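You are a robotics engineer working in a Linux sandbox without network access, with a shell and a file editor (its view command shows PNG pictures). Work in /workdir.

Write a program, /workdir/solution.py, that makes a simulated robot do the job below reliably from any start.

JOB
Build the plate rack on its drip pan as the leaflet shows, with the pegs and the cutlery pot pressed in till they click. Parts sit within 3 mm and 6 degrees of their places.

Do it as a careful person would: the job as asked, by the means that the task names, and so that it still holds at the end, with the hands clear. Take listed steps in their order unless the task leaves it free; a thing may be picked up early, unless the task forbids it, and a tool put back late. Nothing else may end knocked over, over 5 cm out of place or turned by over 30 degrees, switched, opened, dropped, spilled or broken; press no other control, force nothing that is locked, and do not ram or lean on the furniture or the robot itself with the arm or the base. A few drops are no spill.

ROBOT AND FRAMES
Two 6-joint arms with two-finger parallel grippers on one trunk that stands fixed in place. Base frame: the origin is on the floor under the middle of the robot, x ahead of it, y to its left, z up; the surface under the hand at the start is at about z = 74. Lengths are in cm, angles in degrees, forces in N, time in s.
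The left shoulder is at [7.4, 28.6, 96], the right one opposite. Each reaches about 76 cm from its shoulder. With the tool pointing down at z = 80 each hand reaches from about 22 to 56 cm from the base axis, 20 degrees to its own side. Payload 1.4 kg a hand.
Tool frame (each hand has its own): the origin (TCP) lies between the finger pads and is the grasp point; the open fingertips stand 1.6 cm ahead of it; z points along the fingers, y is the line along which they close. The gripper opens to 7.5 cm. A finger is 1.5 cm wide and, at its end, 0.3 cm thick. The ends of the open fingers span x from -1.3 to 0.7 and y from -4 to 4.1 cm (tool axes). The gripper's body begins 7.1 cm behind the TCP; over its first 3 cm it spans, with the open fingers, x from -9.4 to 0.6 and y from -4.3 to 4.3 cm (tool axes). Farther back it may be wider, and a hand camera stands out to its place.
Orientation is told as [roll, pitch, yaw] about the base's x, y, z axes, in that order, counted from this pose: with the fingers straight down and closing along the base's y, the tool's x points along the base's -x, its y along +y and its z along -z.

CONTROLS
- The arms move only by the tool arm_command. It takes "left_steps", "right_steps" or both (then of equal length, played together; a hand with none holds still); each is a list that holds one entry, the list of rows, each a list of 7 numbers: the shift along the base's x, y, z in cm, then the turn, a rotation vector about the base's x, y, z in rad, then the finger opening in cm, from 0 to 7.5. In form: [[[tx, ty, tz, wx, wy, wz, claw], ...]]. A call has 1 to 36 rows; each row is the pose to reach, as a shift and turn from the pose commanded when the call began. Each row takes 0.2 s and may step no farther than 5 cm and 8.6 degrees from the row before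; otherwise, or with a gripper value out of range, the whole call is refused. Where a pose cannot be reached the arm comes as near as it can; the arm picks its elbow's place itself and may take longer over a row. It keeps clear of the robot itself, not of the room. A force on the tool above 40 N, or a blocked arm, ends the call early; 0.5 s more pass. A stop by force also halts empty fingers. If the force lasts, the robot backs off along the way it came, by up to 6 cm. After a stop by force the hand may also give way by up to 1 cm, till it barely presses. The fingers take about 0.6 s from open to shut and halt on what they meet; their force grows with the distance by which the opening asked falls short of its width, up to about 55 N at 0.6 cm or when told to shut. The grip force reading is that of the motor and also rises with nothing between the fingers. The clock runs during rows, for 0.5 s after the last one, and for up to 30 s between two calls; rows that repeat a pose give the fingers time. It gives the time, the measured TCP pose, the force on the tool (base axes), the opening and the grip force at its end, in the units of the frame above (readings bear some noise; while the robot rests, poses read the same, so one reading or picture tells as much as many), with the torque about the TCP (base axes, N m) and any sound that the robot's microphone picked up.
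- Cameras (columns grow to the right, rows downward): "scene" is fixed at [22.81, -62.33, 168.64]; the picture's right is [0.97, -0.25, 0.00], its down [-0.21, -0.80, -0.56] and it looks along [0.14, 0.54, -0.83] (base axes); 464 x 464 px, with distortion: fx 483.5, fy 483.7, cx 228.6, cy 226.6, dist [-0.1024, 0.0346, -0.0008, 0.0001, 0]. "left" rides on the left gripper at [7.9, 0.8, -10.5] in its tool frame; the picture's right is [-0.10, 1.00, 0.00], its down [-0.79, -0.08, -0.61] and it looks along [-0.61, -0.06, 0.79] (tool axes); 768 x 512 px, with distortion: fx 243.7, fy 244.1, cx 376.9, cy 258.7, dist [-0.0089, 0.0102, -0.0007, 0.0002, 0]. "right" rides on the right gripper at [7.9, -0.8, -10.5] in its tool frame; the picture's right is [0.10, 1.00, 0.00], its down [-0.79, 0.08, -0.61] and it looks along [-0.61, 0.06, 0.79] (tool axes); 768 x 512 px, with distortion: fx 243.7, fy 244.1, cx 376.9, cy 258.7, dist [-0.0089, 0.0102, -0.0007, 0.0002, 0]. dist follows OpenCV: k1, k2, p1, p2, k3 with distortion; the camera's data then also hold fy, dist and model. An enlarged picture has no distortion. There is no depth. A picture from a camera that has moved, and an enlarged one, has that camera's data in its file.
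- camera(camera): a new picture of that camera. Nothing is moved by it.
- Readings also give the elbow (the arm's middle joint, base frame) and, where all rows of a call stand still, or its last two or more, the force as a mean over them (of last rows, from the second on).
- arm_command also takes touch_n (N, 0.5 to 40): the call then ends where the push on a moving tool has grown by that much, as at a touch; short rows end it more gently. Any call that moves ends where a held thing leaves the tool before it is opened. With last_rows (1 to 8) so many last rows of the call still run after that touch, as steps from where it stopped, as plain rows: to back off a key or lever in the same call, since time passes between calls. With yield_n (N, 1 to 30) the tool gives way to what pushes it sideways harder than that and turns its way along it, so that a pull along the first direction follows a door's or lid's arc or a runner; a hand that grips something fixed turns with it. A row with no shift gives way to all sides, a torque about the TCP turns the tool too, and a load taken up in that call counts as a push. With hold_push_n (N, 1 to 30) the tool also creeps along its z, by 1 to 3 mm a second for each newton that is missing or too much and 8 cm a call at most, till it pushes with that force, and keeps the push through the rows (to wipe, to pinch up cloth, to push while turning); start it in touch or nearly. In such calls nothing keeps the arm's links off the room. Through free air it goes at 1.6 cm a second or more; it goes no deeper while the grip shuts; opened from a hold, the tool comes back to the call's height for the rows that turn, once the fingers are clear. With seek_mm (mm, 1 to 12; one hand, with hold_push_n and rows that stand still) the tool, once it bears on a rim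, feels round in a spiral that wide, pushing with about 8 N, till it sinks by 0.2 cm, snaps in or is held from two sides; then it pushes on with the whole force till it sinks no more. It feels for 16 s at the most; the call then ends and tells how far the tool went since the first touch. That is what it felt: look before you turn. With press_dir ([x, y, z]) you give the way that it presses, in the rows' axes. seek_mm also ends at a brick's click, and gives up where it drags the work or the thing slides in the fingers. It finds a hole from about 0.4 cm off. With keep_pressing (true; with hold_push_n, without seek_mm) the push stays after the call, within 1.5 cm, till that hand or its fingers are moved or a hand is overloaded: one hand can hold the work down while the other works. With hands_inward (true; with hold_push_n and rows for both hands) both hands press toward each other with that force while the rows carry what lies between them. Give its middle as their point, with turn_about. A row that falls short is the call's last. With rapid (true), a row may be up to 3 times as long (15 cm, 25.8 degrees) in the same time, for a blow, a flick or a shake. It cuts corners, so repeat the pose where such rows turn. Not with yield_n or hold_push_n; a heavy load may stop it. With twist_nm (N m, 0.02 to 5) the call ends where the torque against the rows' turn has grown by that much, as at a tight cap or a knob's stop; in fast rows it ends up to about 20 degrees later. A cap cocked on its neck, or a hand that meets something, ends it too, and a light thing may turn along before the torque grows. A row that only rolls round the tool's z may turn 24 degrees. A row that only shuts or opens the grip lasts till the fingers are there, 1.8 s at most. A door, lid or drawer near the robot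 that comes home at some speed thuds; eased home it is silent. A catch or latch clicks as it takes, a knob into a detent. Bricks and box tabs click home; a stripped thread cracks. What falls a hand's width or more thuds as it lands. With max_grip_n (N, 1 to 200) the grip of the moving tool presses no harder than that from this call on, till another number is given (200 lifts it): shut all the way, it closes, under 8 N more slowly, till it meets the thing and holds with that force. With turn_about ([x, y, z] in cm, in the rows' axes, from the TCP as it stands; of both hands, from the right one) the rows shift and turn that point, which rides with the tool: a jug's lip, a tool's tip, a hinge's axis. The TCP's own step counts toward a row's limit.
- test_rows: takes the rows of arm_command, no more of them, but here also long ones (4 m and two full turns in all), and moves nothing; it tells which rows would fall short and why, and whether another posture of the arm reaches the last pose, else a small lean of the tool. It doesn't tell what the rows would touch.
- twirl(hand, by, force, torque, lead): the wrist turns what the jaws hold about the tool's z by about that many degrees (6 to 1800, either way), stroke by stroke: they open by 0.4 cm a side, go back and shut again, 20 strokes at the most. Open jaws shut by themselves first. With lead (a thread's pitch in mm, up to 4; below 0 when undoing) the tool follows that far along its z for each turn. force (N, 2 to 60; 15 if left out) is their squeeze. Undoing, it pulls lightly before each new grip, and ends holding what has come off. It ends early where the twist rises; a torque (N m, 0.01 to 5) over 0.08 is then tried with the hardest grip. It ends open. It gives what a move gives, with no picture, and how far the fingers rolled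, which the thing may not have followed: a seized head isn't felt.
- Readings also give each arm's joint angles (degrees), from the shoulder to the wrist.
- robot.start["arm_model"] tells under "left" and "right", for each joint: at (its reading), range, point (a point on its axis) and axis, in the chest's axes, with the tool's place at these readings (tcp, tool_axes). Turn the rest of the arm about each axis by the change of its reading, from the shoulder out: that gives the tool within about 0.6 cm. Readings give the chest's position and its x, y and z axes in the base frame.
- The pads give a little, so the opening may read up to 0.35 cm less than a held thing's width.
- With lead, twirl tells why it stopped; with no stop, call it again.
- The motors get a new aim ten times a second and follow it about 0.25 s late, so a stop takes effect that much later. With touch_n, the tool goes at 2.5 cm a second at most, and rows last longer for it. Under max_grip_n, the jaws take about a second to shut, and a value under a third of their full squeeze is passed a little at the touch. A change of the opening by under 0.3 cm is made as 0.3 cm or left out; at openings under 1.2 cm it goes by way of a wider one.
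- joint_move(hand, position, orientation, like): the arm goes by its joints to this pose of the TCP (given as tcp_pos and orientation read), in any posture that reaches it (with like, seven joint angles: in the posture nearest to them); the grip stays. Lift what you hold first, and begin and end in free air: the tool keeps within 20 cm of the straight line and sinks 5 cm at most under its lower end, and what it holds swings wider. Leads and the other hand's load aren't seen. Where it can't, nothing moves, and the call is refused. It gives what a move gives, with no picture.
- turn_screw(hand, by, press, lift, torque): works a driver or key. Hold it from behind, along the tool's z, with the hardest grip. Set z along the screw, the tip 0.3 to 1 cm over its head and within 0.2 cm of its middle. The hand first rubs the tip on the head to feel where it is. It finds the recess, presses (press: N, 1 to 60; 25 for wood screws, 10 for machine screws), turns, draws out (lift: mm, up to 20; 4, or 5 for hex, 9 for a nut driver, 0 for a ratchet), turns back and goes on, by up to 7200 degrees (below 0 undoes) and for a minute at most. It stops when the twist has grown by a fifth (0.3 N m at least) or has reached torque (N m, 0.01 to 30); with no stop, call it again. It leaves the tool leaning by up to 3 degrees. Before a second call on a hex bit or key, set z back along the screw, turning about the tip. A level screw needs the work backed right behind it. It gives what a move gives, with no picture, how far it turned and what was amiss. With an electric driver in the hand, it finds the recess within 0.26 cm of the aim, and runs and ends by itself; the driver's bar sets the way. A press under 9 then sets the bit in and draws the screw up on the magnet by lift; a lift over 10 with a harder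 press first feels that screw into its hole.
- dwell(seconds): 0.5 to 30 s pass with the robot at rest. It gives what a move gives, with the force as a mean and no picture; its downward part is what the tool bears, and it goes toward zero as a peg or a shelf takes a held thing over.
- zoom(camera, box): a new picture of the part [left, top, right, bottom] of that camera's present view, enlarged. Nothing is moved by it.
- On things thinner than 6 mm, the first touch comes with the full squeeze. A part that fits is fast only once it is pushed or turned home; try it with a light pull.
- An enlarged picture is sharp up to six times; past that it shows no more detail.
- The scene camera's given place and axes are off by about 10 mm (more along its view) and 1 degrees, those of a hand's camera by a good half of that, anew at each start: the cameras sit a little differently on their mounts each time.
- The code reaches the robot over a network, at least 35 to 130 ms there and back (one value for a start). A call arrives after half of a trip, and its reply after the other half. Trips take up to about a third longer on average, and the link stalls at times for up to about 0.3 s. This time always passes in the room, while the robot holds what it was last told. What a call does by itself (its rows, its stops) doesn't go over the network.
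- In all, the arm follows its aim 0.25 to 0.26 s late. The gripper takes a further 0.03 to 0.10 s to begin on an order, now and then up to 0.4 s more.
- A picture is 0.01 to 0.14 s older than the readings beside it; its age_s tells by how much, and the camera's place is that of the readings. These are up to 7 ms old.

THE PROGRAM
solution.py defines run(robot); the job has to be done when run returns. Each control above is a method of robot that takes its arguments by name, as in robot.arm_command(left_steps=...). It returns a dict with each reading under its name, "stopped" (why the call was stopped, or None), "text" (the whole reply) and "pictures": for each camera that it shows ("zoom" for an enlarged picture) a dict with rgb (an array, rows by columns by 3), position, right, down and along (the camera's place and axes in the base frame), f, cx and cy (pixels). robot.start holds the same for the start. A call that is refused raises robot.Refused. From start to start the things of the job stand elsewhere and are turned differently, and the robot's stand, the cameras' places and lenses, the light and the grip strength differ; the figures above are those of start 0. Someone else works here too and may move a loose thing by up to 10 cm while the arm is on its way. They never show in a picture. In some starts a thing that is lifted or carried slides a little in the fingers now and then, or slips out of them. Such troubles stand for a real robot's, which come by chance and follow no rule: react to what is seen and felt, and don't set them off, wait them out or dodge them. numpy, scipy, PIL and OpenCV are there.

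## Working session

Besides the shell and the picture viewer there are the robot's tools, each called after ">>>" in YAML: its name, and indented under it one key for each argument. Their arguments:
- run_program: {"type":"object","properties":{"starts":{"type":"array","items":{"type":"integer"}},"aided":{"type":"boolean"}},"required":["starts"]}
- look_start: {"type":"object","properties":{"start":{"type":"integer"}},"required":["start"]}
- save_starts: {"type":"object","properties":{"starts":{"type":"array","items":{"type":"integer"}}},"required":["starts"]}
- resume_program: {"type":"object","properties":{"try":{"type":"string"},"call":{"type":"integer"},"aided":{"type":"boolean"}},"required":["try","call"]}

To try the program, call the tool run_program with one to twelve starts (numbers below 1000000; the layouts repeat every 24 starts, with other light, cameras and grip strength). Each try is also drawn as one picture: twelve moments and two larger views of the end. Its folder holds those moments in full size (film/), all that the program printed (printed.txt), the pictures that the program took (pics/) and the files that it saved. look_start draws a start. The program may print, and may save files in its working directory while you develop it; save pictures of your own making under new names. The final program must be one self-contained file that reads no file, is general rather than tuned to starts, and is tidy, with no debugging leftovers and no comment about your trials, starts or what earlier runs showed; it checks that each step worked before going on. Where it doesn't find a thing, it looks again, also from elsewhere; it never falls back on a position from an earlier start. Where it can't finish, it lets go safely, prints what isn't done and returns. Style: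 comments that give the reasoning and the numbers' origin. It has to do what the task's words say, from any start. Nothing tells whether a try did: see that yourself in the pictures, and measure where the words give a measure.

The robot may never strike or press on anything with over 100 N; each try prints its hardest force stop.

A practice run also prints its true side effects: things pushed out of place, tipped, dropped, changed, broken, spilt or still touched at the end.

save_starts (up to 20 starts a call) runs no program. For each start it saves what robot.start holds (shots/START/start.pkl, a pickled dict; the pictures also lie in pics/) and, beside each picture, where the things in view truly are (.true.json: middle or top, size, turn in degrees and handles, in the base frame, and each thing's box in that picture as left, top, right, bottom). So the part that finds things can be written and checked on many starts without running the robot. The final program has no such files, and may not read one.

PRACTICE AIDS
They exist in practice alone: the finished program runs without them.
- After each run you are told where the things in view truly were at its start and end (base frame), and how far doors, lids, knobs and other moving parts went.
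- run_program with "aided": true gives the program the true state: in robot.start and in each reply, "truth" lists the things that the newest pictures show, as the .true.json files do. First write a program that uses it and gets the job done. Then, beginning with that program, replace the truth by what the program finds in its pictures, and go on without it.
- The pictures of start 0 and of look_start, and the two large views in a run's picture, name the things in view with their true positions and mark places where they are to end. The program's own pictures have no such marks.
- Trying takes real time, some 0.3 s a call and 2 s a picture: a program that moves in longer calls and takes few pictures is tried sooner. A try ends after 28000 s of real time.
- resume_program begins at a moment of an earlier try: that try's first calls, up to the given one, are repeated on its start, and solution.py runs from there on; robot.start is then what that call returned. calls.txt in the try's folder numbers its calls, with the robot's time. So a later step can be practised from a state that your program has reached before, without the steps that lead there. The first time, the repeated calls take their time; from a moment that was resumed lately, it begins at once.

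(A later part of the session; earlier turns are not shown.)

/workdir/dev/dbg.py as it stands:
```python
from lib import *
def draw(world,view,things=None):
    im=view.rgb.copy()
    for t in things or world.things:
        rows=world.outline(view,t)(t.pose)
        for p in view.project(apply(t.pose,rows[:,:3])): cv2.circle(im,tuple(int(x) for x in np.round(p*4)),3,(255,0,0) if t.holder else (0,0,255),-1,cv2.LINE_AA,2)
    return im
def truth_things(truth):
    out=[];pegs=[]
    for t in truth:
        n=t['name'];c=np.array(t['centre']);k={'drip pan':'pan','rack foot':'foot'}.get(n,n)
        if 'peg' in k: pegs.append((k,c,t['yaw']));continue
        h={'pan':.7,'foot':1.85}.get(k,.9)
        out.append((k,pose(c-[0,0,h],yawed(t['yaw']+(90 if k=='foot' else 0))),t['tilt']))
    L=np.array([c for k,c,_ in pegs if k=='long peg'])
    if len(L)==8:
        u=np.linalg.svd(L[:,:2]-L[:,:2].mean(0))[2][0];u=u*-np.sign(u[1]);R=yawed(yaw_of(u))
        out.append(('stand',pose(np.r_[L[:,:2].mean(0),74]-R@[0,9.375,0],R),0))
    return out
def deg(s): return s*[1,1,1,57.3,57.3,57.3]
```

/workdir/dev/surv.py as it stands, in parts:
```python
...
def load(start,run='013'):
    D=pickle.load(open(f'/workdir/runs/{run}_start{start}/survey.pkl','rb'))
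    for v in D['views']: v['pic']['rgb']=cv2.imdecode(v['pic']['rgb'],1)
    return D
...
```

```bash
cd /workdir; dev/lg 021_start30 555 582 | cut -c1-150; python dev/pegerr.py 021_start30 545 582; python dev/pegerr.py 021_start34 412 506 | cut -c1-150
```

```text
  [555] look r st+70/67:0.09 sh*+62/56:0.07
   pick -> None inhand [-0.05  0.07 -0.02  0.35 -0.88  0.15] w 1.56 
   fetch -> short peg  
[555] t728 fit short peg in hole 1 of the front rail short peg
  [557] look r RK+70/64:0.10 gr+85/86:0.04 pl+78/79:0.04 pl+68/56:0.02 fo+63/63:0.03 pa+64/70:0.04 sh*+62/54:0.04
  [559] look r RK+74/69:0.12 gr+83/82:0.04 pl+80/76:0.02 pl+73/64:0.01 fo+60/60:0.05 pa+67/77:0.05 sh*+59/56:0.04
  [560] steer [-0.14 -0.16  0.19] -> [-0.04 -0.03  0.12] F [-3.  -3.6  0.1] play -0.10
  [561] look r RK+72/67:0.01 gr+83/83:0.02 pl+81/76:0.01 pl+72/64:0.02 fo+59/59:0.03 pa+66/75:0.01 sh*+60/56:0.02
   line_up -> None [[-0.06, -0.03, 1.77]] tilt 0.2 F [-3.  -3.6  0.1] 
  [562] steer* [-0.05 -0.06  1.07] -> [0.02 0.02 0.22] F [0.6 0.7 1.2] play -0.08
  [563] steer* [0.02 0.02 0.55] -> [0.03 0.02 0.34] F [1.8 0.7 4.5] play -0.06
  [564] steer* [0.03 0.02 0.67] -> [0.   0.06 0.39] F [-3.  -4.8  4.3] play -0.14
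  [565] steer* [0.   0.06 0.72] -> [0.05 0.12 0.57] F [-1.7 -1.4  8.5] play -0.05
  [566] look r RK+70/63:0.17 gr+79/71:0.06 pl+80/77:0.02 pl+68/55:0.01 fo+59/59:0.04 pa+67/77:0.02 sh*+67/57:0.04
   lower -> True [[0.13, 0.2, 0.44]] tilt 1.0 F [-1.7 -1.4  8.5] 
  [567] push 7 miss [ 0.13  0.29  0.17  0.6  -0.57  0.31] F [ 2.4  2.  11.3]
  [568] look r RK+70/62:0.21 gr+80/71:0.05 pl+80/77:0.02 pl+66/56:0.01 fo+56/56:0.02 pa+65/76:0.03 sh*+70/64:0.04
  [569] push 12 miss [ 0.09  0.2   0.08  0.55 -0.51  0.37] F [-1.4 -3.1 12.4]
  [570] look r RK+69/61:0.14 gr+80/72:0.04 pl+79/76:0.01 pl+68/57:0.01 fo+59/59:0.02 pa+65/75:0.02 sh*+71/65:0.03
  [571] push 16 miss [ 0.17  0.15  0.06  0.14 -0.32  0.15] F [-2.1 -1.6 16.1]
  [572] look r RK+69/61:0.15 gr+80/72:0.05 pl+79/75:0.01 pl+70/61:0.01 fo+61/61:0.01 pa+67/78:0.02 sh*+70/64:0.03
  [573] push 19 miss [ 0.08  0.1  -0.16 -0.32  0.08  0.26] F [-0.4  1.  20.6]
  [574] look r RK+69/62:0.17 gr+79/70:0.03 pl+79/76:0.02 pl+68/56:0.01 fo+62/62:0.01 pa+67/76:0.02 sh*+69/63:0.01
  [575] push 22 miss [ 0.18  0.12  0.03 -0.07 -0.38  0.22] F [-1.  -1.7 23.1]
  [576] look r RK+69/60:0.12 gr+80/73:0.02 pl+79/77:0.02 pl+69/57:0.01 fo+63/63:0.02 pa+66/78:0.03 sh*+70/65:0.03
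  [577] push 25 miss [ 0.14  0.15 -0.07 -0.2  -0.31  0.53] F [ 0.5  0.2 24.7]
  [578] look r RK+69/61:0.09 gr+80/73:0.03 pl+79/76:0.02 pl+69/59:0.01 fo+61/61:0.01 pa+67/77:0.02 sh*+69/66:0.04
  [579] steer* [ 0.14  0.17 -0.  ] -> [ 0.19  0.2  -0.02] F [-3.7 -4.2 -0.8] play -0.13
  [579] push 0 miss [ 0.19  0.2  -0.02  0.11 -0.22  0.1 ] F [-3.7 -4.2 -0.8]
   press -> False [[0.22, 0.22, 0.39]] tilt 0.2 F [-3.7 -4.2 -0.8] 
  [580] steer [ 0.    0.   -1.26] -> [ 0.03  0.08 -0.03] F [-1.  -1.3 -1.6] play -0.10
   back_off -> None [[0.24, 0.29, 1.62]] tilt 0.1 F [-1.  -1.3 -1.6] 
  [581] look r RK+50/49:0.04 gr-23/0:0.11 pl+80/74:0.03 pl+71/59:0.02 fo+64/64:0.11 pa+67/76:0.04 sh*+56/42:0.05
  [582] look r RK+55/49:0.04 gr-29/1:0.36 pl+79/73:0.05 pl+74/62:0.01 fo+62/62:0.06 pa+67/72:0.02 sh*+59/45:0.11
[582] t762 recover the green rail did not show where expected
[582] t762 lose pan
555 true [  3.24 -38.72   0.31] tilt 0 | est [  2.91 -44.7    2.85] axis [-3.39 -0.83] | err [-0.33 -5.98  2.54] load 0.0 inhand [-0.05  0.07  5.83] 33.4
557 true [-22.43 -24.14   0.31] tilt 0 | est [0.08 0.02 9.95] axis [-0.67 -0.03] | err [22.51 24.16  9.64] load 0.0 inhand [-0.11  0.    5.82] 33.3
559 true [-22.53 -24.04   0.31] tilt 0 | est [-0.21  0.05  4.44] axis [ 0.09 -0.02] | err [22.32 24.09  4.13] load 0.0 inhand [-0.13  0.01  5.81] 33.2
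561 true [-22.55 -24.03   0.31] tilt 0 | est [-0.07  0.03  4.37] axis [-0.16  0.03] | err [22.48 24.06  4.06] load 0.0 inhand [-0.15  0.02  5.81] 33.1
566 true [-22.61 -24.1    0.31] tilt 0 | est [0.17 0.01 3.04] axis [-0.97  0.15] | err [22.79 24.11  2.73] load 0.0 inhand [-0.17  0.03  5.79] 32.7
568 true [-22.57 -24.14   0.31] tilt 0 | est [0.19 0.01 3.06] axis [-1.28  0.26] | err [22.76 24.15  2.75] load 4.7 inhand [-0.25  0.07  5.77] 32.0
570 true [-22.58 -24.13   0.31] tilt 0 | est [0.19 0.01 3.06] axis [-0.81  0.26] | err [22.77 24.15  2.75] load 8.0 inhand [-0.29  0.09  5.75] 31.8
572 true [-22.55 -24.16   0.31] tilt 0 | est [0.19 0.02 3.07] axis [-0.37  0.3 ] | err [22.75 24.17  2.76] load 10.6 inhand [-0.32  0.1   5.74] 31.7
574 true [-22.56 -24.15   0.31] tilt 0 | est [0.2  0.01 3.05] axis [-0.1   0.29] | err [22.76 24.16  2.74] load 12.6 inhand [-0.33  0.11  5.73] 31.5
576 true [-22.48 -24.23   0.31] tilt 0 | est [0.2  0.   3.05] axis [-0.03  0.38] | err [22.68 24.23  2.74] load 14.6 inhand [-0.34  0.11  5.72] 31.7
578 true [-22.57 -24.15   0.31] tilt 0 | est [ 0.22 -0.02  3.01] axis [0.09 0.35] | err [22.78 24.13  2.7 ] load 16.5 inhand [-0.33  0.11  5.72] 31.8
581 true [-22.61 -24.24  -0.99] tilt 0 | est [0.34 0.01 4.22] axis [0.11 0.17] | err [22.95 24.26  5.21] load 0.0 inhand [-0.28  0.08  5.74] 32.0
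582 true [-22.72 -24.11  -0.99] tilt 0 | est [ 0.45 -0.    4.15] axis [0.65 0.08] | err [23.17 24.11  5.14] load 0.0 inhand [-0.17  0.02  5.81] 32.5
422 true [  9.56 -37.6    3.01] tilt 1 | est [  9.77 -37.52   2.68] axis [-1.14  0.82] | err [ 0.22  0.08 -0.33] load 0.0 inhand [-0.03 -0.11  5.92] 1
424 true [-0.11 -0.05  9.71] tilt 1 | est [-0.06 -0.18  9.51] axis [ 0.08 -1.03] | err [ 0.05 -0.14 -0.2 ] load 0.0 inhand [ 0.13 -0.1   5.96] 16.4
426 true [ 0.05 -0.09  4.81] tilt 1 | est [ 0.16 -0.13  4.51] axis [ 0.28 -0.87] | err [ 0.11 -0.04 -0.3 ] load 0.0 inhand [ 0.22 -0.14  6.03] 16.7
428 true [-0.22 -0.    4.21] tilt 1 | est [-0.06 -0.04  3.88] axis [ 0.56 -0.7 ] | err [ 0.16 -0.04 -0.33] load 0.0 inhand [ 0.29 -0.17  6.08] 17.0
430 true [-0.22 -0.    4.51] tilt 1 | est [ 0.04 -0.01  4.11] axis [ 0.49 -0.41] | err [ 0.26 -0.01 -0.4 ] load 0.0 inhand [ 0.34 -0.19  6.12] 17.2
433 true [-0.17 -0.09  3.81] tilt 0 | est [ 0.07 -0.1   3.39] axis [-0.42 -0.2 ] | err [ 0.24 -0.01 -0.42] load 0.0 inhand [ 0.37 -0.2   6.15] 17.1
435 true [-0.17 -0.09  3.81] tilt 0 | est [ 0.11 -0.09  3.38] axis [-0.69 -0.3 ] | err [ 0.28 -0.   -0.43] load 3.6 inhand [ 0.38 -0.21  6.16] 16.8
437 true [-0.17 -0.09  3.81] tilt 0 | est [ 0.14 -0.09  3.36] axis [-0.48 -0.39] | err [ 0.31 -0.   -0.45] load 6.1 inhand [ 0.41 -0.22  6.18] 16.8
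439 true [-0.16 -0.09  3.81] tilt 0 | est [ 0.15 -0.1   3.33] axis [-0.53 -0.71] | err [ 0.32 -0.01 -0.48] load 8.1 inhand [ 0.43 -0.23  6.2 ] 16.9
441 true [-0.16 -0.09  3.81] tilt 0 | est [ 0.16 -0.07  3.32] axis [-0.49 -0.55] | err [ 0.32  0.02 -0.49] load 9.6 inhand [ 0.44 -0.24  6.2 ] 17.0
443 true [-0.16 -0.09  3.81] tilt 0 | est [ 0.14 -0.07  3.31] axis [-0.58 -0.59] | err [ 0.3   0.02 -0.5 ] load 11.2 inhand [ 0.44 -0.24  6.2 ] 17.1
445 true [-0.16 -0.09  3.81] tilt 0 | est [ 0.14 -0.07  3.31] axis [-0.75 -0.83] | err [ 0.3   0.02 -0.5 ] load 12.7 inhand [ 0.44 -0.24  6.19] 17.0
448 true [-0.07 -0.05  4.31] tilt 0 | est [ 0.11 -0.1   3.99] axis [-0.3  -0.18] | err [ 0.18 -0.06 -0.32] load 0.0 inhand [ 0.28 -0.16  6.02] 16.9
450 true [-0.2   0.    4.41] tilt 0 | est [ 0.   -0.02  4.  ] axis [ 0.12 -0.14] | err [ 0.21 -0.02 -0.41] load 0.0 inhand [ 0.36 -0.2   6.09] 17.3
454 true [-0.34  0.05  3.81] tilt 0 | est [ 0.01 -0.    3.37] axis [-0.17 -0.1 ] | err [ 0.34 -0.05 -0.44] load 0.0 inhand [ 0.4  -0.22  6.14] 17.2
456 true [-0.34  0.05  3.81] tilt 0 | est [0.03 0.   3.37] axis [-0.26 -0.18] | err [ 0.36 -0.05 -0.44] load 3.5 inhand [ 0.41 -0.23  6.16] 17.0
458 true [-0.34  0.05  3.81] tilt 0 | est [ 0.05 -0.01  3.34] axis [-0.25 -0.46] | err [ 0.38 -0.06 -0.47] load 6.1 inhand [ 0.43 -0.24  6.17] 17.1
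460 true [-0.33  0.05  3.81] tilt 0 | est [ 0.06 -0.01  3.32] axis [-0.41 -0.54] | err [ 0.39 -0.06 -0.49] load 8.1 inhand [ 0.45 -0.25  6.19] 17.0
462 true [-0.29 -0.04  3.81] tilt 0 | est [ 0.06 -0.02  3.32] axis [-0.35 -0.75] | err [ 0.35  0.02 -0.49] load 9.6 inhand [ 0.46 -0.26  6.2 ] 17.1
464 true [-0.29 -0.04  3.81] tilt 0 | est [ 0.06 -0.    3.31] axis [-0.15 -0.61] | err [ 0.35  0.04 -0.5 ] load 11.1 inhand [ 0.46 -0.25  6.19] 17.2
466 true [-0.29 -0.04  3.81] tilt 0 | est [0.06 0.01 3.3 ] axis [-0.7  -0.49] | err [ 0.35  0.06 -0.51] load 12.6 inhand [ 0.47 -0.25  6.2 ] 16.6
469 true [-0.33  0.05  4.41] tilt 1 | est [-0.12  0.05  4.06] axis [ 0.39 -0.11] | err [ 0.21  0.01 -0.35] load 0.0 inhand [ 0.38 -0.21  6.1 ] 17.0
471 true [-0.24  0.09  4.71] tilt 0 | est [-0.    0.13  4.22] axis [0.3  0.06] | err [ 0.24  0.04 -0.49] load 0.0 inhand [ 0.44 -0.24  6.15] 17.3
475 true [-0.29  0.18  3.81] tilt 0 | est [0.04 0.2  3.34] axis [-0.35  0.04] | err [ 0.33  0.02 -0.47] load 0.0 inhand [ 0.44 -0.23  6.15] 17.4
477 true [-0.24  0.09  3.81] tilt 1 | est [0.06 0.18 3.33] axis [ 0.24 -0.66] | err [ 0.3   0.08 -0.48] load 3.5 inhand [ 0.46 -0.25  6.16] 17.8
479 true [-0.28  0.18  3.81] tilt 1 | est [0.03 0.18 3.34] axis [-0.3  -0.68] | err [ 0.31  0.   -0.47] load 6.1 inhand [ 0.45 -0.25  6.16] 17.7
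481 true [-0.28  0.18  3.81] tilt 1 | est [0.05 0.19 3.32] axis [-0.18 -0.67] | err [ 0.33  0.01 -0.49] load 8.1 inhand [ 0.47 -0.25  6.17] 17.7
483 true [-0.28  0.18  3.81] tilt 1 | est [0.04 0.2  3.32] axis [-0.19 -0.63] | err [ 0.32  0.02 -0.49] load 9.6 inhand [ 0.45 -0.25  6.16] 17.6
485 true [-0.28  0.18  3.81] tilt 0 | est [0.02 0.21 3.32] axis [-0.38 -0.67] | err [ 0.31  0.03 -0.49] load 11.1 inhand [ 0.45 -0.25  6.16] 17.6
487 true [-0.28  0.18  3.81] tilt 1 | est [0.03 0.2  3.32] axis [-0.36 -0.81] | err [ 0.31  0.02 -0.49] load 12.7 inhand [ 0.44 -0.25  6.15] 17.6
489 true [-0.28  0.18  3.81] tilt 0 | est [0.02 0.24 3.31] axis [-0.47 -0.64] | err [ 0.3   0.06 -0.5 ] load 14.7 inhand [ 0.46 -0.25  6.15] 17.2
491 true [-1.67  0.5   3.71] tilt 20 | est [-0.5   0.51  3.36] axis [-2.1  -0.34] | err [ 1.17  0.   -0.35] load 16.7 inhand [ 1.64 -0.77  5.64] 10.6
494 true [ 1.44 -0.49  5.51] tilt 51 | est [ 0.8  -0.26  4.26] axis [-1.71  0.58] | err [-0.64  0.23 -1.25] load 0.0 inhand [ 1.56 -0.75  5.53] 10.3
495 true [ 1.44 -0.49  5.51] tilt 51 | est [ 0.81 -0.27  4.23] axis [-1.72  0.58] | err [-0.63  0.22 -1.28] load 0.0 inhand [ 1.56 -0.75  5.53] 10.3
498 true [ 0.56 -0.28 11.21] tilt 50 | est [-0.04 -0.07  9.92] axis [0.   0.72] | err [-0.6   0.21 -1.29] load 0.0 inhand [ 1.73 -0.17  5.53] 10.3
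499 true [ 0.55 -0.29 11.21] tilt 50 | est [-3.33  0.33  9.  ] axis [-11.59   2.43] | err [-3.88  0.62 -2.21] load 0.0 inhand [-2.33  0.21  6.04] 2.5
501 true [ 4.1  -1.24  5.71] tilt 39 | est [0.01 0.05 4.34] axis [-0.95 -0.07] | err [-4.08  1.29 -1.37] load 0.0 inhand [-2.33  0.21  6.04] 2.5
502 true [ 4.1  -1.23  5.71] tilt 39 | est [0.01 0.07 4.34] axis [-0.94 -0.03] | err [-4.09  1.3  -1.37] load 0.0 inhand [-2.33  0.21  6.05] 2.5
505 true [ 4.31 -0.37 10.71] tilt 35 | est [0.38 1.53 9.66] axis [ 1.73 -2.46] | err [-3.93  1.9  -1.05] load 0.0 inhand [-1.   -2.12  6.04] 2.5
506 true [ 4.31 -0.35 10.81] tilt 35 | est [0.37 1.54 9.67] axis [ 1.75 -2.42] | err [-3.94  1.9  -1.14] load 0.0 inhand [-1.   -2.12  6.04] 2.5
```

```bash
cd /workdir; grep -h "heard" runs/0*/log.txt | sed 's/.*heard//' | sort | uniq -c; python - <<'E'
import pickle,glob,collections,re
c=collections.Counter();F=[]
for f in glob.glob('runs/021*/calls.pkl'):
    for name,k,out in pickle.load(open(f,'rb')):
        if 'heard' in out['text']: c[name]+=1
print(c)
C=pickle.load(open('runs/021_start30/calls.pkl','rb'))
print([o['text'] for n,k,o in C if n=='zoom'][50][:600])
print([o['text'] for n,k,o in C if 'heard' in o['text']][0][:1200])
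E
grep -h -B1 -A1 "heard: snap" runs/021*/log.txt | grep push | awk '{print $3}' | sort -n | uniq -c; cat tmp/ed.py
```

```text
     55 : snap']
Counter({'arm_command': 32})
1.28 times; it has an f, cx and cy of its own
t: 464.9
left_tcp_pos: [22.41, 53.29, 99.68]
left_orientation: [-1.6, -13.5, 55.7]
left_ft_force: [-0.1, 0.3, 0.4]
left_torque: [-0.01, 0.02, 0.01]
left_grip_width: 4.56
left_gripper_force: 0.0
left_joint angles: [-55.8, 0.0, 0.0, 100.0, 66.6, 88.4, -0.1]
left_elbow: [7.11, 31.6, 122.4]
right_tcp_pos: [55.94, 7.19, 85.38]
right_orientation: [-0.3, -40.6, 39.2]
right_ft_force: [-1.4, -0.7, 15.0]
right_torque: [0.17, -0.17, 0.04]
right_grip_width: 1.14
right_gripper_force: 50.0
right_joint angles: [36.4, 60.2, 0.0, 49.5, 29.7, 88.5, -2.1]
right_elbow: [25.99, -15.2, 109.1]
right joints allow a turn about the tool's z of: [120.0, -120.0]
chest position: [-0.01, -0.0, 96.0]
chest axes: [[1.0, 0.0, 0.0002], [0.0, 1.0, 0.0], [-0.0002, 0.0, 1.0]]
heard: snap
stops so far: 1, the hardest at 40 N
      1 7
      9 16
     18 19
      4 22
def ed(f,*pairs):
    p='/workdir/'+f;s=open(p).read()
    for a,b in zip(pairs[::2],pairs[1::2]):
        assert s.count(a)==1,(f,s.count(a),a)
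        s=s.replace(a,b)
    open(p,'w').write(s)
def cut(f,a,b,new):
    """replace from marker a up to (not including) marker b (None = end)"""
    p='/workdir/'+f;s=open(p).read();assert s.count(a)==1,(f,s.count(a),a)
    i=s.index(a);j=s.index(b,i) if b else len(s)
    open(p,'w').write(s[:i]+new+s[j:])
```

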